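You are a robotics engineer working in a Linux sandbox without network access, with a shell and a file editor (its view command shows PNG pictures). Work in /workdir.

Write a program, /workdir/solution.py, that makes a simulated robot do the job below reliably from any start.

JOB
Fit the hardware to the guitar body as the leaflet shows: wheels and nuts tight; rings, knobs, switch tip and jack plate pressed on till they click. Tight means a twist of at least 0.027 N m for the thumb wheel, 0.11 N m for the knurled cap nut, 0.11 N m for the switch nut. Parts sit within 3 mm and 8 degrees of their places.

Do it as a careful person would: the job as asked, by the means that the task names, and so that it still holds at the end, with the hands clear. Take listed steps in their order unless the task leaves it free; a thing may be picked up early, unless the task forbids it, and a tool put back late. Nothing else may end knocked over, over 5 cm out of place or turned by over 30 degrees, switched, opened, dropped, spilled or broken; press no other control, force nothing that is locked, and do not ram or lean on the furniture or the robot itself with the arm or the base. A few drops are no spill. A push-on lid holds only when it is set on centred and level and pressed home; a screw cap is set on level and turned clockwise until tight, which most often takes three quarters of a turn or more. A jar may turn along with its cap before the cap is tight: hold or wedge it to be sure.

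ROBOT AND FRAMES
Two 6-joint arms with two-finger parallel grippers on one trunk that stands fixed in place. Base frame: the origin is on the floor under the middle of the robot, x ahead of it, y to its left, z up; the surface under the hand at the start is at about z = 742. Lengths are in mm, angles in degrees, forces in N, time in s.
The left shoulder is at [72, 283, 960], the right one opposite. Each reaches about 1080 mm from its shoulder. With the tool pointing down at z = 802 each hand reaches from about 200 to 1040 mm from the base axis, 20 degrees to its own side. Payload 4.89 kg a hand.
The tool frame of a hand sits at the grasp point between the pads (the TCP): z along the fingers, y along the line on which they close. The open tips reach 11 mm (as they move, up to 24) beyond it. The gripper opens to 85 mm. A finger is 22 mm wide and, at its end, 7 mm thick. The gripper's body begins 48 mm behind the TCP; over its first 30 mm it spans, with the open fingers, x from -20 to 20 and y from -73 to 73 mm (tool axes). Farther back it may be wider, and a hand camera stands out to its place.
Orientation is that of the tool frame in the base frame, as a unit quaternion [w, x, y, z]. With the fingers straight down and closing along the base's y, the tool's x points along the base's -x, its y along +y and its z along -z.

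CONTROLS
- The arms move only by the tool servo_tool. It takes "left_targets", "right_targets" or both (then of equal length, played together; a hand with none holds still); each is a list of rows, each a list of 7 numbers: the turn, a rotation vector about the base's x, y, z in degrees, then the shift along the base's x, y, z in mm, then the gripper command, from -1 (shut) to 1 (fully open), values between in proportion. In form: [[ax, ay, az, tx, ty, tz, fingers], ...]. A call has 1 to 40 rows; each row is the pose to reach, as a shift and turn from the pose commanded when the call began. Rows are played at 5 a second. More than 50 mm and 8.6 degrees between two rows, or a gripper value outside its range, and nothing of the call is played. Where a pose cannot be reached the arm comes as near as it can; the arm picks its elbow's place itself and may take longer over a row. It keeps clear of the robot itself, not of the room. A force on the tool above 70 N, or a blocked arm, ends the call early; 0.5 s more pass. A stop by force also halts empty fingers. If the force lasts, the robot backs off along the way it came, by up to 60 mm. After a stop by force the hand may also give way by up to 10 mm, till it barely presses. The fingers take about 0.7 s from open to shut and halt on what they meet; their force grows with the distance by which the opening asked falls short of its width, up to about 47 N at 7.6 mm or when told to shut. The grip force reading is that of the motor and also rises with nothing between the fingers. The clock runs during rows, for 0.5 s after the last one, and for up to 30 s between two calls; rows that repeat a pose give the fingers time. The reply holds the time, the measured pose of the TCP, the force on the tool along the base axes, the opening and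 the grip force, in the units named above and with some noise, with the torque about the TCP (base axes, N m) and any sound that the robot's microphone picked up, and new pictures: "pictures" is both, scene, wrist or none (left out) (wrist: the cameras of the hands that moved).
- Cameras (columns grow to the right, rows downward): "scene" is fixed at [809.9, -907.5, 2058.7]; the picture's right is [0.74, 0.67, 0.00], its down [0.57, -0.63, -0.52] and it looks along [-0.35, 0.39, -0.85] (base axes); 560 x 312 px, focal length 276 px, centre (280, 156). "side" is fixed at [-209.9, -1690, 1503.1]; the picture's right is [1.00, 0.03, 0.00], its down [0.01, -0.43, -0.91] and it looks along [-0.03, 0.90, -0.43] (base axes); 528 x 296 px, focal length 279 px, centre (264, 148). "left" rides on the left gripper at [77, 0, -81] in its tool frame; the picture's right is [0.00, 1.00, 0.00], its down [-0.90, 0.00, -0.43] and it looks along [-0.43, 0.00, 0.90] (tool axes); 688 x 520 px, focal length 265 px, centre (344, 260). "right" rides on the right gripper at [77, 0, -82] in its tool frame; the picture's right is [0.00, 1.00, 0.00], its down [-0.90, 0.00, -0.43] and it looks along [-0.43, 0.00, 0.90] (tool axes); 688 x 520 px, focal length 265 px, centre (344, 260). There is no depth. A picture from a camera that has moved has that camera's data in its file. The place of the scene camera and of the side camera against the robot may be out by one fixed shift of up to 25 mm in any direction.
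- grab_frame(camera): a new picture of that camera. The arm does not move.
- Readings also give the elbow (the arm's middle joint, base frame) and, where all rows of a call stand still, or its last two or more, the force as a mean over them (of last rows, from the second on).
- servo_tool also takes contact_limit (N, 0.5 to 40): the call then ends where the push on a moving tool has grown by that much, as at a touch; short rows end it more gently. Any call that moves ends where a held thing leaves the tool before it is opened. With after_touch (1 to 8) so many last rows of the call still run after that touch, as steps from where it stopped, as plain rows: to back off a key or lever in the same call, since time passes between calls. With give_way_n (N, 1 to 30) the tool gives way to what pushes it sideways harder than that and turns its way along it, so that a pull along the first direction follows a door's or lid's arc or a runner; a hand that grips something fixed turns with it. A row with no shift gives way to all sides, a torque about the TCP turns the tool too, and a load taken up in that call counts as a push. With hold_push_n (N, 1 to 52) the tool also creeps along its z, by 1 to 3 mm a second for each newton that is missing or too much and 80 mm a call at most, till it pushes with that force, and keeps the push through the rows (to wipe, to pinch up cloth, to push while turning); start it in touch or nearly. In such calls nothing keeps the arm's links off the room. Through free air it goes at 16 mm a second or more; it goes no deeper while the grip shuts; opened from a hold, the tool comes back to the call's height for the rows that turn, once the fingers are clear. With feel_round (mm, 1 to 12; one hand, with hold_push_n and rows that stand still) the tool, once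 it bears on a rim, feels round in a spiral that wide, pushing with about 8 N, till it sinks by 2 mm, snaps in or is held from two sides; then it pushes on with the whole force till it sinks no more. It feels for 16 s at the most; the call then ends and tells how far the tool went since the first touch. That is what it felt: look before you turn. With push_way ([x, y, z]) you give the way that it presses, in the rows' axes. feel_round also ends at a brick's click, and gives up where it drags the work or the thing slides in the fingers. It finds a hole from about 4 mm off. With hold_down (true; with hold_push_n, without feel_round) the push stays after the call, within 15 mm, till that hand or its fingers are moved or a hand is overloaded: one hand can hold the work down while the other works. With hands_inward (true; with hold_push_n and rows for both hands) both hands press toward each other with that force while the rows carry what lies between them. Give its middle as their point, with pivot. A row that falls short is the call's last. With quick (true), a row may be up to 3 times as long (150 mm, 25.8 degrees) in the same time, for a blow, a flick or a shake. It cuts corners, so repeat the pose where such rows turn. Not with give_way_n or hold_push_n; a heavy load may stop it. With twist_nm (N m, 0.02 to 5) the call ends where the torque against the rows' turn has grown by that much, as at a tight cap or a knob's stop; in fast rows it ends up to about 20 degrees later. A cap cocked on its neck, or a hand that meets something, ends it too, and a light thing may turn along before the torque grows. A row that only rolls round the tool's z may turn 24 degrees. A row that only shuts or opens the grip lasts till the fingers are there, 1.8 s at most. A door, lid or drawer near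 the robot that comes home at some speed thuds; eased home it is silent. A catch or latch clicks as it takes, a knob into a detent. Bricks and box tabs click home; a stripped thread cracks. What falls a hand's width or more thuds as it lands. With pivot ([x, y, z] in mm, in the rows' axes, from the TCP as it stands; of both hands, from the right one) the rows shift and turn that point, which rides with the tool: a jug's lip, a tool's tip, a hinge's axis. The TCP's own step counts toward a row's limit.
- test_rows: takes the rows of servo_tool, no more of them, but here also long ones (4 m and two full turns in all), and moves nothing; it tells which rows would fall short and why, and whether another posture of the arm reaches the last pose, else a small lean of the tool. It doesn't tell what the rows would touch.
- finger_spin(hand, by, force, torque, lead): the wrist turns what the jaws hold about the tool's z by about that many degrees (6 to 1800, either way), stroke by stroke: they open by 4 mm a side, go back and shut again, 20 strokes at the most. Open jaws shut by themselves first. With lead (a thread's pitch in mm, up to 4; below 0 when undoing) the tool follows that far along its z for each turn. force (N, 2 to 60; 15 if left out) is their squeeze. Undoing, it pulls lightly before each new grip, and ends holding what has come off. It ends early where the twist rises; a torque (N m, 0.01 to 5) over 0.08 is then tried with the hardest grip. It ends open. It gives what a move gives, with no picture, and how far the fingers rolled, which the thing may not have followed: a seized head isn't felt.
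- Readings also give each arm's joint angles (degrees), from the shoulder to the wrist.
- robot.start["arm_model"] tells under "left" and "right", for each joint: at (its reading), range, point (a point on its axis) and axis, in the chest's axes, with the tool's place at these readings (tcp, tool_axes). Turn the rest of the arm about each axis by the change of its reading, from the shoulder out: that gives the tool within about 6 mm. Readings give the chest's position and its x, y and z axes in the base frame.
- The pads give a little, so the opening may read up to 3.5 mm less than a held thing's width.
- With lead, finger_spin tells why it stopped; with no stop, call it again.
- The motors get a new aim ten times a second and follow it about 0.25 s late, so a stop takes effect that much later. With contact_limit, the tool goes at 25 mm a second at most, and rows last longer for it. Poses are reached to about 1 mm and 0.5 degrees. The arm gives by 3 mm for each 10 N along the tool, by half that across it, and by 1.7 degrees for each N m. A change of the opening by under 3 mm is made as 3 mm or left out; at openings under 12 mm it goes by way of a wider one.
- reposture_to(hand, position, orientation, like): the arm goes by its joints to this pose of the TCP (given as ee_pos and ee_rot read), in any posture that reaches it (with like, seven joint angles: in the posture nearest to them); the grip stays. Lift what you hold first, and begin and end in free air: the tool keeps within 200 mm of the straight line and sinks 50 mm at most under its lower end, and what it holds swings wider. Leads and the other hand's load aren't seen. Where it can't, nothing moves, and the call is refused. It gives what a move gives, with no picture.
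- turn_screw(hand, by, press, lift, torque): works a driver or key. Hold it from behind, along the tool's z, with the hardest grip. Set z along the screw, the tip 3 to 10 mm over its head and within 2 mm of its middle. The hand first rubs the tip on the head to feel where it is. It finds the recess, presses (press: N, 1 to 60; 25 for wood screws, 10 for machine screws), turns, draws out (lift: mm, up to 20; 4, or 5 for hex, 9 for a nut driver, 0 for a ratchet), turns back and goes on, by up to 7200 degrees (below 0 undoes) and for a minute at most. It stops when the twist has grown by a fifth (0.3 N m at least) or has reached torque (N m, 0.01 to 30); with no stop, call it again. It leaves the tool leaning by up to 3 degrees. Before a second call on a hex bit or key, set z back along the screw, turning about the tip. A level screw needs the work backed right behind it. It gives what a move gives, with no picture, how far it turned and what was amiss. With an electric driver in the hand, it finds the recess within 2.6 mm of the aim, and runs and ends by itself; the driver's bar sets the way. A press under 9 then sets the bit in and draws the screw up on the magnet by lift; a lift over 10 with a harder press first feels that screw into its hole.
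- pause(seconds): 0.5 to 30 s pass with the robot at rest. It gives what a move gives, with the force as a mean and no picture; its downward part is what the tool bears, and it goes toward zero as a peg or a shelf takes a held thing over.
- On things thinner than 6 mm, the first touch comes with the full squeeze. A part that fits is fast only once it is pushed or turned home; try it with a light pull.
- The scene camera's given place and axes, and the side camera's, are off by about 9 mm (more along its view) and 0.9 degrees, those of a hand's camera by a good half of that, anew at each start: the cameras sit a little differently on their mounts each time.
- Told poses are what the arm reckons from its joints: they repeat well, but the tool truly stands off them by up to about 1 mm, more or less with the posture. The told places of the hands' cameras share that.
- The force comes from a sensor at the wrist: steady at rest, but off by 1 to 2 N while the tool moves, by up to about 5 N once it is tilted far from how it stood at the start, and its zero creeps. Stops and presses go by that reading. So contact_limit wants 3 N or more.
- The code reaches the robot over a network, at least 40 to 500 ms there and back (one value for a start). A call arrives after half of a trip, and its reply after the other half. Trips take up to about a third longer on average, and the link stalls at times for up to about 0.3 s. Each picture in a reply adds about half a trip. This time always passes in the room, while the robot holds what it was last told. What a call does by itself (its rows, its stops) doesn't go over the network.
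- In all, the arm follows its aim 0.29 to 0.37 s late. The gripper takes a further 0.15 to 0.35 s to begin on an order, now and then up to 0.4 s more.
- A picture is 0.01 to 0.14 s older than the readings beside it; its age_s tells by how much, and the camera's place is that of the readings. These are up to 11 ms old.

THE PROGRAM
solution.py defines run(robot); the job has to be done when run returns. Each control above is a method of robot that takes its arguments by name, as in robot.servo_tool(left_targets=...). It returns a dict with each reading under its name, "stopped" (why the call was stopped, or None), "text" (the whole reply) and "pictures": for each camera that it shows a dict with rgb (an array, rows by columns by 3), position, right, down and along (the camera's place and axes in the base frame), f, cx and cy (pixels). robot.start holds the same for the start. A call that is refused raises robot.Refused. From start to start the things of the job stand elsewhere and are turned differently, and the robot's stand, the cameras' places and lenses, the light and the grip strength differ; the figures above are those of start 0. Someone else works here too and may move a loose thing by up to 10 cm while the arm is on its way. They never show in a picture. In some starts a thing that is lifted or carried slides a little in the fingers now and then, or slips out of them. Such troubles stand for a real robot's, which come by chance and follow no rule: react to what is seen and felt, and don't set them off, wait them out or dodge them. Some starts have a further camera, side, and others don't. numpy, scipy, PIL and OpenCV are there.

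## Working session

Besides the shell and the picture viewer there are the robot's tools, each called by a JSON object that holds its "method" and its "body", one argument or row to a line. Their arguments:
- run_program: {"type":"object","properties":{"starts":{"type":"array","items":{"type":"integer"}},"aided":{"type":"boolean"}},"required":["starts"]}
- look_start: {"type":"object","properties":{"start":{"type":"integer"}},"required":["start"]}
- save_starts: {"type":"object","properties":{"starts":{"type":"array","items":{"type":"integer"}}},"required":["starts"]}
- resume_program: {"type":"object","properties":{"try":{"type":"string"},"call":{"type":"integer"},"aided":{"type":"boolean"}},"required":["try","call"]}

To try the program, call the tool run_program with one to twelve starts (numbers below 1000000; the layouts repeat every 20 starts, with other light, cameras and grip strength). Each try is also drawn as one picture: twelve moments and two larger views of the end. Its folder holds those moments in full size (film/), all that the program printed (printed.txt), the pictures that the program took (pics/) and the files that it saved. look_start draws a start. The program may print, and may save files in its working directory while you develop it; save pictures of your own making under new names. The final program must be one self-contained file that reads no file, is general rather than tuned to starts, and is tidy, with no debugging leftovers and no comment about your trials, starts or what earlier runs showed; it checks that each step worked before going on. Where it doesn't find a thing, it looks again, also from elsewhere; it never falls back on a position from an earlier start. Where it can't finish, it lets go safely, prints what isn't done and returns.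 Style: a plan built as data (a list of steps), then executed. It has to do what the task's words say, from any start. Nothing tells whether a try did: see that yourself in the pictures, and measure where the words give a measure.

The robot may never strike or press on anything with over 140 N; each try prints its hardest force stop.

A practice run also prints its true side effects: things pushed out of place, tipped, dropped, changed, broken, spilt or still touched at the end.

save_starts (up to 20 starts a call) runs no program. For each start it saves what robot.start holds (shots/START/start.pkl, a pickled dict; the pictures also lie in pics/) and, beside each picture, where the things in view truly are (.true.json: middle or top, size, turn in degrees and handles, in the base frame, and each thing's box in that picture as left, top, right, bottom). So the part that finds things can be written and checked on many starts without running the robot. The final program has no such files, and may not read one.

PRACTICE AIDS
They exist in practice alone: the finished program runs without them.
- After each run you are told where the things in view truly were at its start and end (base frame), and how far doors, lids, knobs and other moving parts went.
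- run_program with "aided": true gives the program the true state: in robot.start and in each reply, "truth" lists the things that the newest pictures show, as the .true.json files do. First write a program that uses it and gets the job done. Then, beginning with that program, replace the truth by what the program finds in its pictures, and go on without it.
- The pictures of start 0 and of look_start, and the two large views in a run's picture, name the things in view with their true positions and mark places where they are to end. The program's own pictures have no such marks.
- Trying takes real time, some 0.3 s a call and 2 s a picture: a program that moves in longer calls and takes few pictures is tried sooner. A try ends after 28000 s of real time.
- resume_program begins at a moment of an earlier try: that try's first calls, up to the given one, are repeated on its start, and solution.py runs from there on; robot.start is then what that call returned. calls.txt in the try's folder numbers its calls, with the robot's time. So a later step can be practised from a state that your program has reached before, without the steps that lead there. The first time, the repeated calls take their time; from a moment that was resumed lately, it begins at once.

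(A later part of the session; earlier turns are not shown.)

```bash
cd /workdir; cat src/40_view.py src/45_calibrate.py src/50_search.py src/55_relief.py
```

```text
# ---------------------------------------------------------------- pictures

EDGE_CONTRAST, FAINT_CONTRAST = 12, 5


class View:
    """A picture with the place of its camera."""

    def __init__(self, picture, arm=None):
        axes = np.transpose([picture['right'], picture['down'], picture['along']])
        self.told = pose(Rotation.from_matrix(axes).as_matrix(), picture['position'])
        self.focal, self.centre = picture['f'], np.array([picture['cx'], picture['cy']]) - 0.5
        self.rgb = np.asarray(picture['rgb'], np.uint8)
        self.arm = arm
        self.hand = [apply(arm.tool, piece) for piece in hand_pieces(arm.width)] if arm else []
        self.remount(arm.mount if arm else np.eye(4))
        note('view', self, picture)  # dev

    def remount(self, mount, margin=3):
        """Corrects the camera's place, and marks which pixels the gripper leaves free."""
        self.camera = self.told @ mount
        self.eye = self.camera[:3, 3]
        free = np.pad(np.ones(np.subtract(self.rgb.shape[:2], 2), np.uint8), 1)
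        for piece in self.hand:
            self.paint(free, piece, 0)
        self.free = cv2.erode(free, np.ones((2 * margin + 1,) * 2, np.uint8))
        self.overlook([])

    def overlook(self, things):
        """Leaves open to a search only those free pixels that show none of these known things."""
        known = np.zeros_like(self.free)
        for corners in things:
            if np.min((corners - self.eye) @ self.camera[:3, 2]) > 5:
                self.paint(known, corners, 1)
        self.open, self.fields = self.free & ~cv2.dilate(known, np.ones((5, 5), np.uint8)), {}

    def project(self, points):
        local = (points - self.eye) @ self.camera[:3, :3]
        return local[..., :2] * (self.focal / np.maximum(local[..., 2:], 1)) + self.centre

    def paint(self, image, corners, value):
        cv2.fillConvexPoly(image, cv2.convexHull(np.rint(self.project(corners)).astype(np.int32)), value)

    def smooth(self):
        """The picture with its grain evened out and its dark tones spread."""
        return 16 * np.sqrt(cv2.GaussianBlur(self.rgb.astype(np.float32), (0, 0), 0.7) + 12)

    def field(self, blur):
        """For each pixel: the doubled direction of the edges near it (two layers), its lightness, and if it is open."""
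        if blur not in self.fields:
            self.fields.clear()
            directions = cv2.GaussianBlur(self.ridges * self.open[..., None], (0, 0), blur) * (3.8 * blur)
            lightness = np.clip((cv2.cvtColor(self.rgb, cv2.COLOR_RGB2GRAY) - np.float32(95)) / 35, -1, 1)
            self.fields[blur] = np.dstack([directions, lightness, self.open]) * self.open[..., None]
        return self.fields[blur]

    def ridges(self):
        """The picture's edges, one pixel thin, as vectors at twice the angle of their normals."""
        dx, dy = (cv2.Sobel(self.smooth, -1, *order, scale=1 / 8) for order in ((1, 0), (0, 1)))
        doubled = np.dstack([np.sum(dx * dx - dy * dy, 2), np.sum(2 * dx * dy, 2)])
        power = length(doubled)
        normal = np.arctan2(doubled[..., 1], doubled[..., 0]) / 2
        pixels = np.dstack(np.indices(power.shape, np.float32)[::-1])
        beside = [cv2.remap(power, pixels + way * np.dstack([np.cos(normal), np.sin(normal)]), None, cv2.INTER_LINEAR)
                  for way in (1, -1)]
        crest = (power >= np.maximum(*beside)) * self.free
        return doubled * (crest / (power + FAINT_CONTRAST ** 2))[..., None]

    def seek(self, points, tangents, reach):
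        """Looks across the model's edges for edges in the picture, about that many pixels far.

        Gives each point's pixel, the direction across, the offset found, and how well it is borne out.
        """
        pixels = self.project(points)
        along = unit(self.project(points + 0.1 * tangents) - pixels)
        across = along[:, ::-1] * (-1, 1)
        steps = np.arange(-np.ceil(2.5 * reach) - 1, np.ceil(2.5 * reach) + 1.1, 0.5)
        lines = pixels[:, None] + across[:, None] * steps[:, None]
        profile = sum(sample(self.smooth, lines + k * along[:, None]) for k in (-0.8, 0.8)) / 2
        slope = length(profile[:, 2:] - profile[:, :-2])
        before, here, after = slope[:, :-2], slope[:, 1:-1], slope[:, 2:]
        peak = (here > before) & (here >= after)
        offsets = steps[2:-2] + peak * 0.25 * (before - after) / np.minimum(before + after - 2 * here, -1e-6)
        weights = peak * here ** 2 / (here ** 2 + EDGE_CONTRAST ** 2) * np.exp(-0.5 * (offsets / reach) ** 2)
        total = weights.sum(1)
        return pixels, across, (weights * offsets).sum(1) / np.maximum(total, 1e-9), weights.max(1)


def sample(image, pixels, how=cv2.INTER_LINEAR):
    """The image's values at the pixels (column, row), zero outside."""
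    flat = np.asarray(pixels, np.float32).reshape(-1, 2)
    padded = np.zeros((len(flat) // 256 + 1, 256, 2), np.float32)
    padded.reshape(-1, 2)[:len(flat)] = flat
    values = cv2.remap(image, padded, None, how).reshape(-1, *image.shape[2:])
    return values[:len(flat)].reshape(*np.shape(pixels)[:-1], *image.shape[2:])


def grid(xs, ys, z):
    """Points on a level plane; rows run along y and columns along x."""
    return np.stack(np.broadcast_arrays(xs[None], ys[:, None], z), axis=-1)


def spot_body(views, around, reach, cell, yaws, scales):
    """Matches the body's outline to the blue-green in the views: its likeness, pose and seeming scale."""
    points = grid(*(np.arange(-reach, reach, cell) + around[k] for k in (0, 1)), around[2])
    votes, seen = 0, 0
    for view in views:
        red, green, blue = cv2.split(cv2.blur(view.rgb, (3, 3)).astype(np.float32))
        teal = (np.minimum(green, blue) - red) / (np.minimum(green, blue) + red + 15)
        pixels = view.project(points)
        votes += sample(np.clip((teal - 0.1) * 10, -1, 1) * view.free, pixels)
        seen += sample(view.free, pixels)
    votes /= np.maximum(seen, 1)
    half = int(230 / cell)
    found = []
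    for yaw, scale in itertools.product(yaws, scales):
        outline, *holes = [np.rint(apply(turn(Z * yaw), loop)[:, :2] * scale / cell + half).astype(np.int32)
                           for loop in body_loops()]
        shape = cv2.fillPoly(np.zeros((2 * half + 1,) * 2, np.float32), [outline, *holes], 1)
        band = np.ones((2 * round(15 / cell) + 1,) * 2, np.uint8)
        pattern = 2 * shape - cv2.dilate(shape, band) - 0.7 * cv2.erode(shape, band)
        _, likeness, _, (column, row) = cv2.minMaxLoc(cv2.filter2D(votes, -1, pattern / np.abs(pattern).sum()))
        found.append((likeness, shift(*points[row, column]) @ turn(Z * yaw), scale))
    return max(found, key=lambda match: match[0])


def in_sight(model, frame, view, relief):
    """The model's edge points and tangents that the view shows with the model at that pose."""
    points, tangents, _ = model.edges(apply(np.linalg.inv(frame), view.eye))
    shown = sample(view.free, view.project(apply(frame, points)), cv2.INTER_NEAREST) > 0
    if relief:
        shown &= ~relief.hides(apply(frame, points), view.eye)
    return points[shown], tangents[shown]


def align(model, views, placing, spread, reaches, values=None, relief=None):
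    """Lays the model's edges on those in the views, seeking them ever more narrowly.

    placing(values, view) is the model's pose for some values, and spread tells how far each may lie from zero.
    Gives the best values, and for each view how well each of its edge points is borne out.
    """
    values = np.zeros(len(spread)) if values is None else values
    for count, reach in enumerate(reaches):
        if count % 4 == 0:
            sights = [in_sight(model, placing(values, view), view, relief) for view in views]
        stiffness = np.diag(np.asarray(spread, float) ** -2)
        pull = -stiffness @ values
        supports = []
        for view, (points, tangents) in zip(views, sights):
            frame = placing(values, view)
            pixels, across, offsets, support = view.seek(apply(frame, points), tangents @ frame[:3, :3].T, reach)
            moved = [view.project(apply(placing(values + step, view), points)) for step in 1e-4 * np.eye(len(values))]
            slopes = np.sum((moved - pixels) * across, axis=2) / 1e-4
            weights = support / (support + 0.3) / (2 * reach ** 2)
            stiffness += (slopes * weights) @ slopes.T
            pull += (slopes * weights) @ offsets
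            supports.append(support)
        values = values + np.linalg.solve(stiffness, pull)
    return values, supports


def calibrate(views, body):
    """From views all round the body: its pose, its scale, each camera's true seat, and how well all agrees."""
    sides = sorted({view.arm.side for view in views})
    spread = np.array([30, 30, 15, 0.05, 0.05, 10, 0.06] + [8, 8, 8, 1.5, 1.5, 1.5] * len(sides))

    def mount(values, side):
        return nudged(np.eye(4), *values[7 + 6 * sides.index(side):][:6].reshape(2, 3))

    def placing(values, view):
        correction = view.camera @ inverse(view.told @ mount(values, view.arm.side))
        return correction @ nudged(body, values[:3], values[3:6]) @ scaling(USUAL_SCALE + values[6])

    marks, spotted = body_loops()[0][::12], []
    for view in views:
        view.remount(np.eye(4), 25)
        _, frame, scale = spot_body([view], body[:3, 3], 260, 4, heading(body) + np.arange(-10, 11, 2.5),
                                    np.arange(0.8, 1.15, 0.04))
        pixels = view.project(apply(frame, scale * marks))
        spotted.append((view, pixels, sample(view.free, pixels)[:, None] / 15))

    def misfits(values):
        gaps = [weight * (view.project(apply(placing(values, view), marks)) - pixels) for view, pixels, weight in spotted]
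        return np.r_[np.ravel(gaps), values / spread]

    values = least_squares(misfits, np.zeros(len(spread)), x_scale=spread, loss='soft_l1', max_nfev=12).x
    note('coarse', values)  # dev
    for reaches in ((9, 9, 7, 7, 5, 5, 4, 3), (3, 2, 2, 1.5, 1.5, 1, 1, 0.8)):
        values, supports = align(BodyModel(), views, placing, spread, reaches, values)
        for view in views:
            view.remount(mount(values, view.arm.side))
    note('calibrated', values, np.array([support.mean() for support in supports]))  # dev
    return (nudged(body, values[:3], values[3:6]), USUAL_SCALE + values[6],
            {side: mount(values, side) for side in sides}, min(support.mean() for support in supports))


# ---------------------------------------------------------------- finding loose parts

RANDOM = np.random.default_rng(0)


class Shape(Solid):
    """A kind of part at its present size."""

    def __init__(self, kind, scale):
        super().__init__(kind.prisms, scale)
        self.kind, self.across, self.tips = kind, kind.across * scale, kind.tips * scale
        self.marks = kind.marks and Solid(kind.marks, scale)
        self.hull = np.vstack([prism.corners() for prism in self.filled[:3]])
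        self.feet = 0.9 * (self.hull - self.middle)[::3]
        self.thickness = np.ptp(self.hull, axis=0).min()
        self.skin = np.array([(x, y, z) for prism in self.filled for x, y in prism.rim(1.5)[0]
                              for z in np.linspace(prism.low, prism.high, 5)])
        inside = RANDOM.uniform(self.hull.min(0), self.hull.max(0), (400, 3))
        self.core = inside[(self.distance(inside) < -0.3) & (inside[:, 2] > self.middle[2])][:12]

    def aspects(self):
        """Directions all round the part, and for each some edge points and tangents seen from there."""
        height = np.linspace(-1, 1, 120)
        around = np.arange(120) * np.pi * (3 - np.sqrt(5))
        ways = np.c_[np.sqrt(1 - height ** 2)[:, None] * np.c_[np.cos(around), np.sin(around)], height]
        table = []
        for way in ways:
            points, tangents, outline = self.edges(self.middle + 200 * way)
            share = np.cumsum(1 + outline)
            chosen = np.searchsorted(share, (np.arange(64) + 0.5) / 64 * share[-1])
            table.append(np.vstack([points[chosen] - self.middle, self.core - self.middle, tangents[chosen]]))
        return ways, np.array(table, np.float32).transpose(0, 2, 1).copy()

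    def likeness(self, views, relief, turns, middles, blur):
        """How well the views bear out the part at many poses, each a rotation and the place of its middle."""
        ways, table = self.aspects
        total, weight = np.zeros((2, len(middles)))
        for view in views:
            seen = np.flatnonzero(sample(view.free, view.project(middles)) & ~relief.hides(middles + 3 * Z, view.eye))
            towards = np.einsum('nij,ni->nj', turns[seen], view.eye - middles[seen])
            local = (view.camera[:3, :3].T @ turns[seen]).astype(np.float32) @ table[np.argmax(towards @ ways.T, 1)]
            local[:, :, :-64] += ((middles[seen] - view.eye) @ view.camera[:3, :3])[..., None]
            plane = local[:, :2, :-64] / np.maximum(local[:, 2:, :-64], 1)
            pixels = plane.transpose(0, 2, 1) * view.focal + view.centre.astype(np.float32)
            dx, dy = (local[:, :2, -64:] - plane[..., :64] * local[:, 2:, -64:]).transpose(1, 0, 2)
            field = sample(view.field(blur), pixels)
            doubled = np.array([dy * dy - dx * dx, -2 * dx * dy]) / (dx * dx + dy * dy + 1e-3)
            match = np.clip(field[:, :64, 0] * doubled[0] + field[:, :64, 1] * doubled[1], -0.2, 1)
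            one_sided = np.hypot(*np.mean((match - match.mean(1)[:, None]) * doubled, axis=2))
            shown = field[:, :64, 3].mean(1)
            right_shade = np.minimum(self.kind.shade * field[:, 64:, 2].mean(1) - 0.5, 0.2) * abs(self.kind.shade)
            total[seen] += match.mean(1) - 0.6 * one_sided + 0.25 * right_shade * shown
            weight[seen] += shown
        return total / (weight + 0.5)

    def search(self, views, relief, spots):
        """Poses in which the part may lie about the spots, with their likeness, the best first."""
        count = int(np.clip(len(spots) * 40, 4000, 80000))
        middles = spots[RANDOM.integers(len(spots), size=count)] + RANDOM.uniform(-3, 3, (count, 3))
        lies = np.c_[RANDOM.choice((0, *self.kind.rests), count), RANDOM.uniform(0, 360, count)]
        ground, normals = relief.footing(middles, RANDOM.random(count) < 0.5)
        turns = (Rotation.from_rotvec(np.cross(Z, normals)) * Rotation.from_euler('yz', lies, degrees=True)).as_matrix()
        middles[:, 2] = ground - np.min(np.einsum('nij,ni->nj', turns, normals) @ (self.hull - self.middle)[::3].T, 1)
        scores = np.concatenate([self.likeness(views, relief, turns[k:k + 2000], middles[k:k + 2000], 3.5)
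                                 for k in range(0, count, 2000)])
        for keep, blur, step in ((150, 3.5, 2.5), (80, 2, 1.8), (60, 2, 1.4), (40, 2, 1), (30, 1, 0.8), (20, 1, 0.5)):
            chosen = self.distinct(turns, middles, scores, keep)
            turns, middles = turns[chosen], middles[chosen]
            for _ in range(2):
                moves, spins = RANDOM.normal(0, step, (2, len(chosen), 24, 3)) * (np.arange(24) > 0)[:, None]
                turns = Rotation.from_rotvec(spins.reshape(-1, 3) / 22).as_matrix() @ np.repeat(turns, 24, 0)
                middles = (middles[:, None] + moves).reshape(-1, 3)
                scores = self.likeness(views, relief, turns, middles, blur) - self.unrest(relief, turns, middles)
                best = scores.reshape(-1, 24).argmax(1) + 24 * np.arange(len(chosen))
                turns, middles, scores = turns[best], middles[best], scores[best]
        return [(scores[k], pose(turns[k], middles[k]) @ shift(*-self.middle))
                for k in self.distinct(turns, middles, scores, 6)]

    def unrest(self, relief, turns, middles):
        """A penalty for poses in which the part would sink in, float, or lean where there is nothing to lean on."""
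        corners = middles[:, None] + self.feet @ turns.transpose(0, 2, 1)
        ground = relief.ground(corners)
        sunk = np.max(ground - corners[..., 2], axis=1) - 1
        afloat = np.min(corners[..., 2] - relief.height(corners, 4), axis=1) - 3
        leans = np.degrees(np.arccos(np.clip(turns[:, 2, 2], -1, 1)))
        askew = np.abs(leans[:, None] - self.kind.rests).min(1)
        unpropped = (np.ptp(ground, axis=1) < 2) * (askew - 6)
        return (0.01, 0.01, 0.001, 0.005) @ np.maximum([sunk, afloat, askew, unpropped], 0)

    def distinct(self, turns, middles, scores, count):
        """The indices of the best poses, leaving out those that are much like a better one."""
        order, chosen = np.argsort(-scores)[:3000], []
        while len(order) and len(chosen) < count:
            chosen.append(order[0])
            agreement = np.sum(turns[order] * turns[order[0]], axis=1)
            alike = (length(middles[order] - middles[order[0]]) < 6) & (agreement[:, 2] > 0.93)
            order = order[~(alike & ((np.abs(agreement[:, 1]) > 0.96) | (self.kind.turns == 0)))]
        return chosen

    def score(self, views, relief, frame):
        middle = apply(frame, self.middle)
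        return self.likeness(views, relief, frame[None, :3, :3], middle[None], 1)[0]

    def moved(self, frame, move=(0, 0, 0), spin=(0, 0, 0)):
        """The pose moved, and turned about the part's middle."""
        return nudged(frame @ shift(*self.middle), move, spin) @ shift(*-self.middle)

    def squared(self, frame):
        """The nearest pose in which the part is upright, on its side or on its head."""
        askew = lean(frame) - 90 * round(lean(frame) / 90)
        return self.moved(frame, spin=askew * unit(np.cross(frame[:3, 2], Z)))

    def polish(self, views, relief, frame):
        """The nearest pose that fits the views' edges; it is level, or on its side, if it is nearly so."""
        for reaches in ((3, 2, 2, 1.5), (1.5, 1, 1, 0.8)):
            square = self.squared(frame)
            frame, tilt = (square, 0.01) if length(apply(square - frame, self.hull)).max() < 2.5 else (frame, 6)
            values, _ = align(self, views, lambda values, view: self.moved(frame, values[:3], values[3:]),
                              (2, 2, 2, tilt, tilt, 4), reaches, relief=relief)
            frame = self.moved(frame, values[:3], values[3:])
        return frame

    def top_shows(self, views, relief, frame):
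        """How clearly the marks of the part's top show with the part at that pose."""
        supports = []
        for view in views if self.marks else []:
            if angle(view.eye - apply(frame, self.marks.middle), frame[:3, 2]) < 75:
                points, tangents = in_sight(self.marks, frame, view, relief)
                supports += list(view.seek(apply(frame, points), tangents @ frame[:3, :3].T, 1)[3] - 0.25)
        return sum(supports) / (len(supports) + 20)

    def readings(self, views, relief, point):
        """The poses in which close views may show the part at the point, each with its score."""
        frames = [frame for _, frame in self.search(views, relief, point + RANDOM.normal(0, 6, (150, 3)))[:3]]
        if self.marks:
            top, cover = self.hull[:, 2].max(), self.filled[-1].low
            frames += [frames[0] @ shift(z=height) @ turn(180 * Y) for height in (top, top + cover)]
        for frame in (self.polish(views, relief, frame) for frame in frames):
            unrest = self.unrest(relief, frame[None, :3, :3], apply(frame, [self.middle]))[0]
            yield self.score(views, relief, frame) + 0.3 * self.top_shows(views, relief, frame) - unrest, frame


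class Relief:
    """The heights of the bench and of the things on it, each given by its corners, on a grid of 1 mm."""

    def __init__(self, board, body, scale, things):
        self.frame = shift(350, 650) @ inverse(board)
        self.floor = np.full((1300, 800), board[2, 3] + BOARD.low * scale, np.float32)
        self.raise_to(self.floor, [apply(board, BOARD.corners() * scale)])
        loops = [self.cells(apply(body, loop * scale)) for loop in body_loops()]
        cv2.fillPoly(self.floor, [loops[0][:-59]], body[2, 3] + CAVITIES[0].low * scale)
        cv2.fillPoly(self.floor, loops, body[2, 3])
        self.above_parts = body[2, 3] + 35
        self.widened = {0: self.floor.copy()}
        self.raise_to(self.widened[0], things)

    def raise_to(self, heights, things):
        for corners in sorted(things, key=lambda corners: corners[:, 2].max()):
            cv2.fillConvexPoly(heights, cv2.convexHull(self.cells(corners)), corners[:, 2].max())

    def cells(self, points):
        return np.rint(points @ self.frame[:2, :3].T + self.frame[:2, 3]).astype(np.int32)

    def read(self, heights, points):
        cells = self.cells(points)
        return heights[np.clip(cells[..., 1], 0, 1299), np.clip(cells[..., 0], 0, 799)]

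    def ground(self, points):
        """The height of the table, board or body under each point."""
        return self.read(self.floor, points)

    def footing(self, points, astride):
        """The height and normal of what a part would lie on; where astride, it leans across steps."""
        around = np.array([self.ground(points + 14 * way) for way in (X, Y, -X, -Y)])
        slopes = np.clip((around[2:] - around[:2]).T / 34, -0.6, 0.6) * astride[:, None]
        heights = np.where(astride, (around.min(0) + around.max(0)) / 2, self.ground(points))
        return heights, unit(np.c_[slopes, np.ones(len(points))])

    def height(self, points, margin=0):
        """The greatest height within the margin round each point."""
        if margin not in self.widened:
            form = cv2.MORPH_ELLIPSE if margin < 8 else cv2.MORPH_RECT
            self.widened[margin] = cv2.dilate(self.widened[0], cv2.getStructuringElement(form, (2 * margin + 1,) * 2))
        return self.read(self.widened[margin], points)

    def clearance(self, points, margin):
        return np.min(points[..., 2] - self.height(points, margin), axis=-1)

    def room(self, points, margin, berth):
        """How far the points could sink and keep the margin, and from tall things the wider berth."""
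        high = points[:, 2] > self.above_parts
        return np.min(points[:, 2] - np.where(high, self.height(points, berth), self.height(points, margin)))

    def hides(self, points, eye):
        steps = np.array([0.03, 0.06, 0.1, 0.15, 0.2, 0.27, 0.4, 0.6])[:, None]
        return self.clearance(points[:, None] + steps * (eye - points)[:, None], 0) < 0
```

```bash
cd /workdir; cat src/60_bench.py src/65_locate.py src/70_grasp.py; cat dev/drops.py
```

```text
# ---------------------------------------------------------------- the bench

class Part:
    """A part of the plan: its pose if that is known, where it was last seen, the grasps tried, and if it is fitted."""

    def __init__(self, step, shape, home):
        self.step, self.shape, self.name = step, shape, step.kind.name
        self.put(home)
        self.pose = home if step.kind.rack else None
        self.fitted, self.attempts, self.tried = False, 0, []

    def put(self, frame):
        self.pose, self.last_seen = frame, apply(frame, self.shape.middle)


class Bench:
    """What is known of the bench, and the hands' ways over it."""

    def __init__(self, robot):
        self.robot = robot
        self.arms = [Arm(robot, side) for side in ('right', 'left')]
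        self.workers, self.parts = [], []
        self.scale, self.body, self.board = USUAL_SCALE, None, None

    def set_body(self, body, scale):
        """Takes the body, as it lies at the start, for the measure of the whole bench."""
        self.body, self.scale = body, scale
        self.board = shift(*body[:3, 3]) @ turn(Z * heading(body)) @ shift(-0.4, 4 * scale, -BODY_THICKNESS * scale)

    def home(self, step):
        """The pose of the step's part where it is kept."""
        return self.board @ shift(*self.scale * np.array([*step.home, -min([0] + [p.low for p in step.kind.rack])]))

    def is_racked(self, part):
        return bool(part.step.kind.rack) and length((part.pose - self.home(part.step))[:3, 3]) < 5

    def place(self, step, height):
        """The pose of the step's part over its place on the body, with its foot at that height."""
        return self.body @ shift(*self.scale * np.array([*step.place, height])) @ turn(90 * Z)

    def misfit(self, part):
        """How far the part is beside its place and above its seat, and by how much it is turned from it."""
        local = inverse(self.place(part.step, part.step.seat)) @ part.pose
        period = 360 / (part.step.kind.turns or 360)
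        return length(local[:2, 3]), local[2, 3], max(lean(local), abs((heading(local) + period / 2) % period - period / 2))

    def things(self, without=None):
        """The corners of the pins, racks and known parts, leaving out one part and whatever it is threaded on."""
        solids = [(self.body @ scaling(self.scale), pin) for pin in BODY_PINS]
        for part in self.parts:
            solids.append((self.home(part.step) @ scaling(self.scale), part.step.kind.rack))
            if part.pose is not None and part is not without:
                solids.append((part.pose, part.shape.filled))
        things = [apply(frame, prism.corners()) for frame, prisms in solids for prism in prisms]
        return [thing for thing in things if not without or length((thing.mean(0) - without.last_seen)[:2]) > 3]

    def furniture(self, prisms):
        table = self.board @ shift(z=BOARD.low * self.scale)
        return [apply(table, prism.corners()) for prism in prisms]

    def landmarks(self):
        """The corners of all that a search might mistake for a part."""
        return self.things() + self.furniture(EASEL) + [apply(self.body, self.scale * body_loops()[-1])]

    def relief(self, without=None):
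        return Relief(self.board, self.body, self.scale, self.things(without) + self.furniture(EASEL + NEIGHBOURS))

    def pitfalls(self, points):
        """How many of the points lie over a cavity or the table's edge, where a part that slipped would be lost."""
        on_body, on_table = (apply(inverse(frame), points) * (1, 1, 0) - Z for frame in (self.body, self.board))
        over_cavity = np.min([cavity.distance(on_body / self.scale) for cavity in CAVITIES], axis=0) < 22
        over_edge = np.any(np.abs(on_table[:, :2] - (TABLE.x, 0)) > (TABLE.half_x - 35, TABLE.half_y - 35), axis=1)
        return np.sum(over_cavity | over_edge)

    def route(self, arm, goal, margin):
        """Poses that lead the hand to the goal, over or round whatever stands on the way."""
        relief = self.relief()
        start, end = arm.aim[:3, 3], goal[:3, 3]
        load = apply(arm.hold, arm.part.shape.points) if arm.part else np.empty((0, 3))
        width = max(arm.width, arm.fingers)
        best = (np.inf, None)
        for berth, bulge in itertools.product((20, 8), (0, 50, -50, 100, -100, 160, -160, 240, -240)):
            distance, risk = np.hypot(length(end - start), 2.2 * bulge), 10 * (20 - berth)
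            if distance + risk > best[0]:
                continue
            turns = arm.turning(arm.aim, goal, int(distance / (1.5 * margin + 6)) + 1)
            share = np.linspace(0, 1, len(turns))[:, None]
            line = start + share * (end - start) + bulge * np.sin(np.pi * share) * unit(np.cross(Z, end - start))
            path = [pose(frame[:3, :3], point) for frame, point in zip(turns, line)]
            rise = [margin - relief.room(np.vstack([arm.body_points(tool, width), apply(tool, load)]), margin, berth)
                    for tool in path]
            apart = np.abs(np.subtract.outer(*[np.arange(len(path))] * 2))
            rise = np.max(np.maximum(rise - 25 * np.maximum(apart - 1, 0), 0), axis=1)
            path = [nudged(tool, Z * up) for tool, up in zip(path, rise)]
            slack = min(map(arm.slack, path))
            cost = length(np.diff([start, *(tool[:3, 3] for tool in path), end], axis=0)).sum()
            cost += risk + 5 * max(25 - slack, 0) + (50 * self.pitfalls(line) if arm.part else 0)
            if cost < best[0] and slack > min(arm.slack(arm.aim), 0) - 5:
                best = cost, path[:1] * (2 if rise[0] else 0) + path[1:] + (path[-1:] + [goal]) * bool(rise[-1])
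        if best[1] is None:
            raise Trouble(f'the {arm.side} hand has no way there')
        return best[1]

    def travel(self, arm, goal, margin=20):
        for other in self.arms:
            if other is not arm:
                self.park(other)
        if arm.follow(self.route(arm, goal, margin), 20 if arm.part else 40, rest=2):
            raise Trouble(f'the {arm.side} hand was stopped on its way: {arm.stopped}')

    def park(self, arm):
        """Takes the hand out of the way, above the bench's front corner on its side."""
        goal = pose(FINGERS_DOWN[:3, :3], apply(self.board, (-200, 520 if arm.side == 'left' else -520, 300)))
        if length((goal - arm.aim)[:3, 3]) > 40:
            arm.follow(self.route(arm, goal, 20))

    def vantage(self, arm, point, height, roll, tilt=0, leeway=150):
        """A free pose of the hand about that high over the point, or None."""
        relief = self.relief()
        offsets = grid(*[np.arange(-leeway, leeway + 1, 25)] * 2, 0).reshape(-1, 3)
        for offset in sorted(offsets[length(offsets) <= leeway], key=length):
            tool = shift(*(point + offset + Z * height)) @ FINGERS_DOWN
            tool = tool @ turn(Z * (roll - arm.posture(tool)[1])) @ shift(z=height) @ turn(X * tilt) @ shift(z=-height)
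            if arm.slack(tool) > 10 and relief.room(arm.body_points(tool, OPEN), 20, 20) > 20:
                return tool
        return None

    def views(self, arm, point, stances):
        """Pictures of the point from those stances, each a height, a roll and perhaps a tilt, that the arm reaches."""
        views = []
        for stance in stances:
            tool = self.vantage(arm, point, *stance)
            if tool is not None:
                arm.fingers = OPEN
                self.travel(arm, tool)
                views.append(arm.look())
        return views

    def nearest_worker(self, point):
        return min(self.workers, key=lambda arm: length(point - arm.base))


# ---------------------------------------------------------------- looking for the body and the parts

BODY_STANCES = [(90, -135), (70, -45), (90, 0, 28), (90, 0, -28), (90, 45), (70, 135)]

# Where on the board the hand goes to look a zone over, and its roll there.
SIDE_ZONE = [(-110, 270, 0), (-110, 410, 0), (60, 340, 0), (210, 410, 0), (210, 310, -60)]
MIDDLE_ZONE = [(-150, 0, 0), (-130, 150, -45), (0, 200, -90), (110, 180, -120), (90, 30, -150)]
ZONES = [np.multiply(zone, (1, side, side)) for zone in (SIDE_ZONE, MIDDLE_ZONE) for side in (1, -1)]

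SURE, LIKELY, FAINT = 0.42, 0.34, 0.25


def find_body(bench):
    """Finds the guitar body, and on it corrects the places of the hands' cameras."""
    arms = {arm.side: arm for arm in bench.arms}
    views = [View(picture, arms.get(name)) for name, picture in bench.robot.start['pictures'].items() if name != 'side']
    for _ in range(3):
        bench.set_body(spot_body(views, (400, 0, 797), 1000, 7, range(0, 360, 5), [USUAL_SCALE])[1], USUAL_SCALE)
        views = []
        for arm in bench.arms:
            overview = bench.views(arm, apply(bench.body, (30, 0, 0)), [(190, 0)])
            if overview and not views:
                overview[0].remount(arm.mount, 30)
                bench.set_body(spot_body_again(bench, overview, np.arange(0.86, 1.1, 0.03)), USUAL_SCALE)
            if overview:
                views += overview + bench.views(arm, apply(bench.body, (-30, 40, 0)), BODY_STANCES)
        if views:
            body, scale, mounts, support = calibrate(views, bench.body)
            if support > 0.35:
                bench.set_body(body, scale)
                for side, mount in mounts.items():
                    arms[side].mount = mount
                    bench.workers.append(arms[side])
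                return
        views = views[:1] + [View(bench.robot.grab_frame(camera='scene')['pictures']['scene'])]
    raise Trouble('the guitar body was not found')


def spot_body_again(bench, views, scales):
    return spot_body(views, bench.body[:3, 3], 260, 3, heading(bench.body) + np.arange(-12, 13, 1.5), scales)[1]


def follow_body(bench, views):
    """Corrects the body's pose, since it slides easily, and with it those of the parts on it."""
    def refit(guess, relief):
        values, supports = align(BodyModel(bench.scale), views, lambda values, _: nudged(guess, values[:3], values[3:]),
                                 (3, 3, 0.3, 0.05, 0.05, 2), (6, 5, 4, 3, 2, 1.5, 1, 0.8), relief=relief)
        note('body', values, np.concatenate(supports).mean())  # dev
        return np.concatenate(supports).mean(), nudged(guess, values[:3], values[3:])

    fits = [refit(bench.body, bench.relief())]
    if fits[0][0] < 0.5:
        fits.append(refit(spot_body_again(bench, views, [bench.scale]), None))
    support, body = max(fits, key=lambda fit: fit[0])
    if support < 0.3:
        raise Trouble('the guitar body is not where it was')
    bench.body = body
    for part in bench.parts:
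        if part.fitted:
            part.put(bench.place(part.step, part.step.seat))


def close_views(bench, arm, point, roll):
    return bench.views(arm, point, [(60, roll - np.copysign(90, roll)), (60, roll)])


def confirm(bench, part, views, good=LIKELY):
    """Corrects the part's pose by close views of it, or forgets the pose if they show that it isn't there."""
    relief, shape = bench.relief(part), part.shape
    frame = shape.polish(views, relief, part.pose)
    score = shape.score(views, relief, frame) - 0.02 * max(length((frame - part.pose)[:3, 3]) - 3, 0)
    note('inspect', part, score, part.pose, frame, views)  # dev
    part.pose = None
    if score > good:
        part.put(frame)
    return score > good


def hunt(bench, part, nearby=True):
    """Looks for a part, first round where it was last seen and then all over the bench."""
    x, y, _ = apply(inverse(bench.board), part.last_seen)
    zones = sorted(ZONES, key=lambda zone: length(zone[:, :2].mean(0) - (x, y)))
    for good in (SURE, LIKELY):
        for zone in [np.array([(x, y, roll) for roll in (-110, 0, 110)])] * nearby + zones:
            comb(bench, zone, good)
            if part.pose is not None:
                return
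    raise Trouble(f'the {part.name} was not found')


def comb(bench, zone, good):
    """Looks a zone over for all missing parts, and examines what may be one."""
    views, stations = [], apply(bench.board, zone * (1, 1, 0))
    for station, roll in zip(stations, zone[:, 2]):
        views += bench.views(bench.nearest_worker(station), station, [(140, roll)])
    leads = find_leads(bench, views, stations)
    del views
    for _, part, point in leads:
        known = [other.last_seen for other in bench.parts if other.pose is not None]
        if part.pose is None and length(np.array(known) - point).min() > 12:
            examine(bench, point, good)


def find_leads(bench, views, stations):
    """Where round the stations the views hint at a missing part, the strongest hint first."""
    relief = bench.relief()
    spots = apply(bench.board, grid(*(np.arange(*TABLE.bounds[:, k], 4) for k in (0, 1)), 0).reshape(-1, 3))
    spots = spots[(length(spots[:, None] - stations).min(1) < 150) & (relief.height(spots) < relief.above_parts)]
    spots[:, 2] = relief.ground(spots) + 8
    activity, seen = 0, 0.3
    for view in views:
        view.overlook(bench.landmarks())
        pixels = view.project(spots)
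        shown = sample(view.free, pixels) & ~relief.hides(spots, view.eye)
        activity += shown * sample(cv2.GaussianBlur(length(view.ridges) ** 2 * view.open, (0, 0), 10), pixels)
        seen += shown
    spots = spots[activity / seen >= np.percentile(activity / seen, 60)]
    leads = [(score, part, apply(frame, part.shape.middle)) for part in bench.parts if part.pose is None
             for score, frame in part.shape.search(views, relief, spots)[:4] if score > FAINT]
    note('leads', [(round(s, 2), p.name, apply(inverse(bench.board), q).round()) for s, p, q in leads])  # dev
    return sorted(leads, key=lambda lead: -lead[0])


def examine(bench, point, good):
    """Looks closely at the point, and notes which missing part lies there, if one does."""
    views = bench.views(bench.nearest_worker(point), point, [(65, -110), (65, 0), (65, 110)])
    relief = bench.relief()
    for view in views:
        view.overlook(bench.landmarks())
    finds = [(score, part, frame) for part in bench.parts if part.pose is None
             for score, frame in part.shape.readings(views, relief, point)]
    score, part, frame = max(finds, key=lambda find: find[0])
    note('examine', part, score, frame, frame, views)  # dev
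    note('  others', [(round(s, 2), p.name, round(lean(f))) for s, p, f in finds])  # dev
    if score > good:
        part.put(frame)


# ---------------------------------------------------------------- choosing a grasp

# hold:   the part's pose in the hand
# bite:   how far the pads overlap the part
# direct: whether the part can be fitted without being set down first
Grasp = namedtuple('Grasp', 'cost arm tool hold width opening bite direct')

# How close the fingers come to other things, how much wider than the part they open, and what that costs.
ELBOW_ROOM = [(4, 14, 0), (1, 9, 4), (1, 5, 12)]


def closing_ways(shape, up):
    """The directions, in the part's frame, along which the fingers might close on it."""
    first = 0 if shape.kind.turns else np.degrees(np.arctan2(up[1], up[0])) + 90
    ways = [turn(Z * (first + step))[:3, 0] for step in range(0, 180, 180 // (shape.kind.turns or 12))] + [Z]
    return [side * way for way in ways for side in (1, -1)
            if abs(way @ up) < 0.6 and np.ptp(shape.hull @ way) < OPEN - 8]


def grips(part):
    """Ways to set the fingertips about the part, the plainest first: each a cost, and their pose in its frame."""
    shape, up = part.shape, part.pose[2, :3]
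    found = []
    for closing in closing_ways(shape, up):
        down = unit(closing * (closing @ up) - up)
        approaches = [(20 + abs(pitch) / 10, apply(turn(closing * pitch), down)) for pitch in range(-45, 46, 15)]
        if abs(closing[2]) < 0.5 and angle(up, Z) < 50:
            approaches.append((0, -Z))
        for cost, approach in approaches:
            sideways = np.cross(closing, approach)
            half_length, half_depth = (np.ptp(shape.hull @ way) / 2 for way in (sideways, approach))
            depths = (min(half_depth, 6), 5 - half_depth) if cost else (shape.middle[2] - shape.tips,)
            for offset, depth in itertools.product(7 * np.arange(-6, 7), depths):
                if abs(offset) < (half_length + 6 if shape.kind.turns else 8):
                    tips = shape.middle + offset * sideways + depth * approach
                    found.append((cost + abs(offset) / 2, pose(np.c_[sideways, closing, approach], tips)))
    return sorted(found, key=lambda grip: grip[0])


def bite(shape, closing, hold, width):
    """How far the lesser of the two pads overlaps its side of the part."""
    points, across = apply(hold, shape.skin), (shape.skin - shape.middle) @ closing
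    inside = np.minimum(11 - np.abs(points[:, 0]), tip_depth(width) - points[:, 2])
    return min(inside[side * across > width / 2 - 0.8].max(initial=-9) for side in (1, -1))


def is_alike(tool, other):
    between = inverse(tool) @ other
    return length(between[:3, 3]) < 10 and abs(between[1, 1]) > 0.9 and between[2, 2] > 0.99


def choose_grasp(bench, part, arms):
    """The best way for one of these arms to take the part, or None."""
    relief, shape, best, least = bench.relief(part), part.shape, None, np.inf
    sways = [0] if bench.is_racked(part) else [0, 12, -12]
    for (cost, tips), arm, sway in itertools.product(grips(part), arms, sways):
        cost += abs(sway) + 3 * (arm is not bench.nearest_worker(part.last_seen))
        if cost >= least:
            continue
        width = np.ptp(shape.hull @ tips[:3, 1])
        deepest = part.pose @ tips @ turn(X * sway) @ shift(z=-tip_depth(width))
        if min(arm.slack(deepest), arm.slack(nudged(deepest, 25 * Z))) < 0:
            continue
        for margin, play, price in ELBOW_ROOM:
            opening = min(width + play, OPEN)
            back = max(0.4 - hand_room(relief, arm, deepest, (width, opening), margin), 0) / -deepest[2, 2]
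            tool, hold = deepest @ shift(z=-back), shift(z=back + tip_depth(width)) @ inverse(tips)
            overlap = bite(shape, tips[:3, 1], inverse(tool) @ part.pose, width)
            share = overlap / min(0.7 * shape.thickness, 4)
            total = cost + price + 100 * max(1 - share, 0) + back / 2 + abs(arm.posture(tool)[1]) / 60
            total += 25 * sum(is_alike(tool, other) for other in part.tried)
            if share < 0.55 or total >= least or any(
                    hand_room(relief, arm, tool @ shift(z=-way), (opening,), margin) < 0 for way in (0, 8, 16, 28)):
                continue
            direct = not sway and placing(bench, relief, arm, part, hold) is not None
            total += 0 if direct else 30 + righting(shape, tool, hold, width)[0]
            if total < least:
                best, least = Grasp(total, arm, tool, hold, width, opening, overlap, direct), total
    return best


def hand_room(relief, arm, tool, widths, margin):
    return min(relief.room(arm.body_points(tool, width), margin, 20 if margin > 1 else 8) for width in widths)


def overhang(shape, hold):
    """How far beside the middle of the pads the middle of the held part lies."""
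    return abs(apply(hold, shape.middle)[0])


def placing(bench, relief, arm, part, hold):
    """How the part, held so, is best turned about its z on its place; None if the hand can't bring it there."""
    step, shape = part.step, part.shape
    by_corners = shape.kind.turns and np.abs(hold[1, :shape.kind.turns // 2]).max() < 0.99
    if angle(hold[:3, 2], -Z) > 14 or by_corners or overhang(shape, hold) > 30:
        return None
    options, may_fall = [], np.clip(step.meets - step.seat - 4, 0, 7) * (step.finish != 'screw')
    for yaw in np.arange(0, 360, 360 / (shape.kind.turns or 12)):
        tool = bench.place(step, step.seat) @ turn(Z * yaw) @ inverse(hold)
        rooms = [hand_room(relief, arm, tool, (shape.across, shape.across + 7), margin) for margin in (1, 4)]
        if min(arm.slack(tool), arm.slack(nudged(tool, 40 * Z))) > 0 and rooms[0] > -may_fall:
            wanted = SCREWING_ROLL if step.finish == 'screw' else 0
            options.append((abs(arm.posture(tool)[1] - wanted) + 20 * (rooms[0] - rooms[1]), yaw))
    return turn(Z * min(options)[1]) if options else None


def righting(shape, tool, hold, width):
    """How to lean the hand so that the part, let go on a level top, ends as upright as can be; with its cost."""
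    apart = angle(hold[:3, 2], -Z)
    axis = unit(np.cross(-Z, hold[:3, 2])) if apart < 170 else -Y
    slants = np.unique(np.minimum(np.arange(0, 56, 5), apart))
    options = []
    for leaning in [pose(tool[:3, :3])] + [FINGERS_DOWN @ turn(-axis * slant) for slant in slants]:
        frame = leaning @ hold
        hand_low = min((hand_points(round(opening)) @ leaning[2, :3]).min() for opening in (width, width + 5))
        part_low = apply(frame, shape.hull)[:, 2].min()
        fall = max(part_low - hand_low, 0)
        tumble = max(fall + apply(frame, shape.middle)[2] - part_low - shape.middle[2] - 7, 0)
        quarters = np.searchsorted((35, 135), angle(frame[2, :3] / np.ptp(shape.hull, axis=0), Z))
        options.append((60 * quarters + 0.4 * abs(lean(frame) - 90 * quarters) + 3 * fall + 15 * tumble, leaning))
    return min(options, key=lambda option: option[0])


def free_spots(bench, arm):
    """Poses of the hand in which it can set its part down on the board, the roomiest and nearest first."""
    part, relief, top = arm.part, bench.relief(), bench.board[2, 3]
    leaning = righting(part.shape, arm.aim, arm.hold, arm.width)[1]
    place = bench.place(part.step, part.step.seat + 25) @ FINGERS_DOWN
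    fitters = [worker for worker in bench.workers if worker.slack(place) > 0]
    spots = apply(bench.board, grid(np.arange(-120, 121, 20), np.arange(-380, 381, 20), 0).reshape(-1, 3))
    crowding = sum(np.clip(relief.height(spots, margin) - top, 0, 50) for margin in (20, 40, 60, 80))
    spots = spots[np.argsort(crowding + 0.15 * length(spots - arm.aim[:3, 3]))]
    for spot, yaw in itertools.product(spots, range(0, 360, 45)):
        tool = turn(Z * yaw) @ leaning
        points = apply(tool @ arm.hold, part.shape.points)
        offset = spot - (*points.mean(0)[:2], points[:, 2].min())
        tool, points = nudged(tool, offset), points + offset
        if relief.height(points, 20).max() > top + 1 or relief.ground(spot + 1.5 * (points - spot)).min() < top - 1:
            continue
        again = pose(FINGERS_DOWN[:3, :3], spot + 25 * Z)
        if any(fitter.slack(again) > 20 and hand_room(relief, fitter, again, (50,), 8) > 0 for fitter in fitters):
            if arm.slack(tool) > 20 and hand_room(relief, arm, nudged(tool, 15 * Z), (arm.width + 10,), 8) > 8:
                yield tool


def best_spot(bench, arm):
    """Of some free spots, the one from which the part is best taken up again."""
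    def effort(tool):
        lying, frame = copy.copy(arm.part), tool @ arm.hold
        lying.put(lying.shape.squared(frame))
        grasp = choose_grasp(bench, lying, [arm])
        return grasp.cost if grasp else np.inf

    tools = list(itertools.islice(free_spots(bench, arm), 6))
    if not tools:
        raise Trouble(f'there is no free spot for the {arm.part.name}')
    return min(tools, key=effort) if lean(tools[0] @ arm.hold) > 45 else tools[0]


# practice only: no screwing, and parts are let fall on the way to test the recovery
for _i, _s in enumerate(PLAN):
    if _s.finish == 'screw': PLAN[_i] = _s._replace(seat=_s.rests - .5)
    if _s.kind is BRIDGE: PLAN[_i] = _s._replace(rests=9.6, seat=9.6)
FINISHES['screw'] = lay
ATTEMPTS = 9
_R = np.random.default_rng(); _travel = Bench.travel; _fit = fit
def _travel2(s, arm, goal, margin=20):
    p = arm.part
    if p and not hasattr(p, 'dice') and length((goal - s.place(p.step, 0))[:2, 3]) < 35:
        p.dice = _R.random()
        if p.dice < {'cream knob': .35, 'black knob': .35}.get(p.name, .55):
            path = s.route(arm, goal, margin); path = path[:1 + int(len(path) * _R.random())]
            arm.follow(path, 20, rest=1); arm.part = None; arm.set_fingers(arm.width + 12); arm.part = p
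            note('DROP', p.name, apply(inverse(s.board), (arm.tool @ arm.hold)[:3, 3]).round())
            arm.set_fingers(SHUT)
    _travel(s, arm, goal, margin)
Bench.travel = _travel2
def fit(bench, part):
    try:
        if _S['t'] > 4200: raise KeyError
        t = part.__dict__.setdefault('t0', _S['t'])
        if _S['t'] - t > 700: raise Trouble('too long')
        _fit(bench, part)
    except (Trouble, KeyError) as e:
        note('GAVEUP', part.name, e); print('gave up', part.name); part.fitted = True; part.step = part.step._replace(finish='screw'); PLAN.append(part.step)
```

```bash
cd /workdir; cat dev/hook.py; cat dev/l.sh dev/m.sh dev/v.py dev/tr.py; ls runs/016_start300 | head -20; ls runs/016_start300 | wc -l
```

```text
import ctypes; ctypes.CDLL('libc.so.6').mallopt(-3, 1 << 19)
import pickle as _pickle, time as _time
np.set_printoptions(precision=2, suppress=True, linewidth=200)
_LOG = open('log.txt', 'w'); _S = dict(views=0, calls=0, t=0.0, tag='', truth=[])
def note(kind, *a):
    if kind == 'read':
        arm, r = a; _S['t'] = r['time_s']
        extra = [l for l in r['text'].split('\n') if not l.startswith(('left_', 'right_', 'chest', 'time_s', 'left joints', 'right joints', 'truth', 'stops so far'))]
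        print(f"  . {r['time_s']:.1f} {arm.side[0]}", arm.tool[:3, 3], turn_between(FINGERS_DOWN, arm.tool).round(1), 'F', arm.force, 'M', arm.moment, 'w', arm.width, r[arm.side + '_grip_force'], ' '.join(extra)[:300], file=_LOG, flush=True)
    elif kind == 'view':
        v, p = a; v.name = f"v{_S['views']:03d}"; _S['views'] += 1
        d = {k: x for k, x in p.items() if k != 'rgb'}; d['png'] = cv2.imencode('.png', v.rgb, [cv2.IMWRITE_PNG_COMPRESSION, 1])[1]
        _pickle.dump(dict(picture=d, tag=_S['tag'], state='bench' in _S and (_S['bench'].body, _S['bench'].board, _S['bench'].scale, [(p.pose, p.last_seen, p.fitted) for p in _S['bench'].parts], {a.side: a.mount for a in _S['bench'].workers}), truth=_S['truth'], arm=v.arm and dict(side=v.arm.side, tool=v.arm.tool, width=v.arm.width, mount=v.arm.mount)), open(v.name + '.pkl', 'wb'))
        print('  .', v.name, 'call', _S['calls'], file=_LOG, flush=True)
    elif kind in ('inspect', 'examine', 'hold'):
        part, score, before, after, views, *more = a
        c = apply(after, part.shape.middle); ts = sorted(_S['truth'], key=lambda t: length(np.array(t.get('centre', (0, 0, 0))) - c))[:1]
        print(f"{_S['t']:.0f}s cpu{_time.process_time():.0f}", kind, part.name, [v.name for v in views], f'{score:.2f} d', (after - before)[:3, 3], f'lean {lean(after):.1f}', *more, *[(t['name'], t['centre'] - c.round(1), t['tilt']) for t in ts], file=_LOG, flush=True)
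        _pickle.dump((kind, PLAN.index(part.step), _S['bench'].scale, score, before, after, [v.name for v in views], _S['bench'].body, _S['bench'].board), open('fits.pkl', 'ab'))
    else:
        print(f"{_S['t']:.0f}s cpu{_time.process_time():.0f}", kind, *[round(float(x), 3) if isinstance(x, (float, np.floating)) else x for x in a], file=_LOG, flush=True)
class _Robot:
    def __init__(s, r): s._r = r
    def __getattr__(s, k):
        f = getattr(s._r, k)
        if k in ('start', 'Refused'): return f
        def g(**kw):
            _S['calls'] += 1
            o = f(**kw)
            if k == 'grab_frame': _S['truth'] = o.get('truth') or []
            return o
        return g
_init = Bench.__init__
def _init2(s, r): _init(s, r); _S['bench'] = s
Bench.__init__ = _init2
_run = run
def run(robot):
    _pickle.dump({k: v for k, v in robot.start.items() if k != 'pictures'}, open('start.pkl', 'wb'))
    import sys, io; out, sys.stdout = sys.stdout, io.StringIO()
    try: _run(_Robot(robot))
    finally: said, sys.stdout = sys.stdout.getvalue().splitlines(), out; print(len(said) - 1, 'troubles;', *[l[:90] for l in said if not l.startswith('Trying')])
    import resource; note('end', 'rss', resource.getrusage(0).ru_maxrss // 1000, 'views', _S['views'], 'calls', _S['calls'])
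# l.sh run [from] [to]: notes only
grep -v '^  \. ' /workdir/runs/$1/log.txt | awk -v a=${2:-0} -v b=${3:-99999} '{t=$1+0} t>=a&&t<=b' | sed -e 's/ cpu[0-9]*//' -e 's/np.float64//g' -e 's/array//g' -e "s/'//g" -e 's/  */ /g' -e 's/the twist at the wrist rose to the torque asked for/TW/' | cut -c1-${4:-170}
# m.sh run from to: all lines
awk -v a=$2 -v b=$3 '{if($1=="."){if($2+0>0)t=$2+0}else t=$1+0} t>=a&&t<=b' /workdir/runs/$1/log.txt | sed -e 's/ cpu[0-9]*//' -e 's/np.float64//g' -e "s/'//g" -e 's/  */ /g' -e 's/the force on the tool changed by as much as was asked.*/TOUCH/' -e 's/\[ /[/g' | cut -c1-${4:-170}
# v.py run idx... : overlay of the fits that used these views (tiles); with 'f' prefix the full picture
import lib; from lib import *
def fits(run):
    f=open(f'/workdir/runs/{run}/fits.pkl','rb'); out=[]
    while True:
        try: out.append(pickle.load(f))
        except EOFError: return out
if __name__=='__main__':
  ims=[]; full=[]
  for a in sys.argv[1:]:
    if '_' in a: run=a; FS=fits(run); continue
    n=f"v{int(a.strip('fn')):03d}"; v=load(f'/workdir/runs/{run}/{n}.pkl')
    if a[0]=='f': full.append(label(v.rgb[:420],n)); continue
    for kind,i,s,score,before,after,names,*_ in FS:
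        if n in names: ims.append(label(tile(v,after,Shape(PLAN[i].kind,s),230,2.2 if Shape(PLAN[i].kind,s).radius<20 else 1.4,a[0]!='n'),f'{n} {kind} {score:.2f}'))
  sheet(full,2) if full else sheet(ims,5)
# tr.py run [name]: changes in the true poses over a run
import sys,glob,pickle,numpy as np,re
for run in [a for a in sys.argv[1:] if '_' in a]:
    pat=[a for a in sys.argv[1:] if '_' not in a]
    t=0;T={};step='';S={}
    for l in open(f'/workdir/runs/{run}/log.txt'):
        w=l.split()
        if 'STEP' in w: step=' '.join(w[3:])
        if w[0]=='.' and w[1][0]=='v': T[w[1]]=t; S[w[1]]=step
        elif w[0]=='.': t=float(w[1])
    seen={}
    for f in sorted(glob.glob(f'/workdir/runs/{run}/v*.pkl')):
        d=pickle.load(open(f,'rb')); n=f[-8:-4]
        for x in d['truth']:
            if pat and not any(p in x['name'] for p in pat) or 'centre' not in x: continue
            c=np.array(x['centre']); old=seen.setdefault(x['name'],[])
            if not any(np.linalg.norm(c-o)<2 for o in old):
                if old or pat: print(run,n,T.get(n),S.get(n),'|',x['name'],c,'yaw',x.get('yaw'),'tilt',x.get('tilt'))
                old.append(c)
calls.txt
film
film.png
fits.pkl
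log.txt
pics
printed.txt
solution.py
start.pkl
v000.pkl
v001.pkl
v002.pkl
v003.pkl
v004.pkl
v005.pkl
v006.pkl
v007.pkl
v008.pkl
v009.pkl
v010.pkl
256
```

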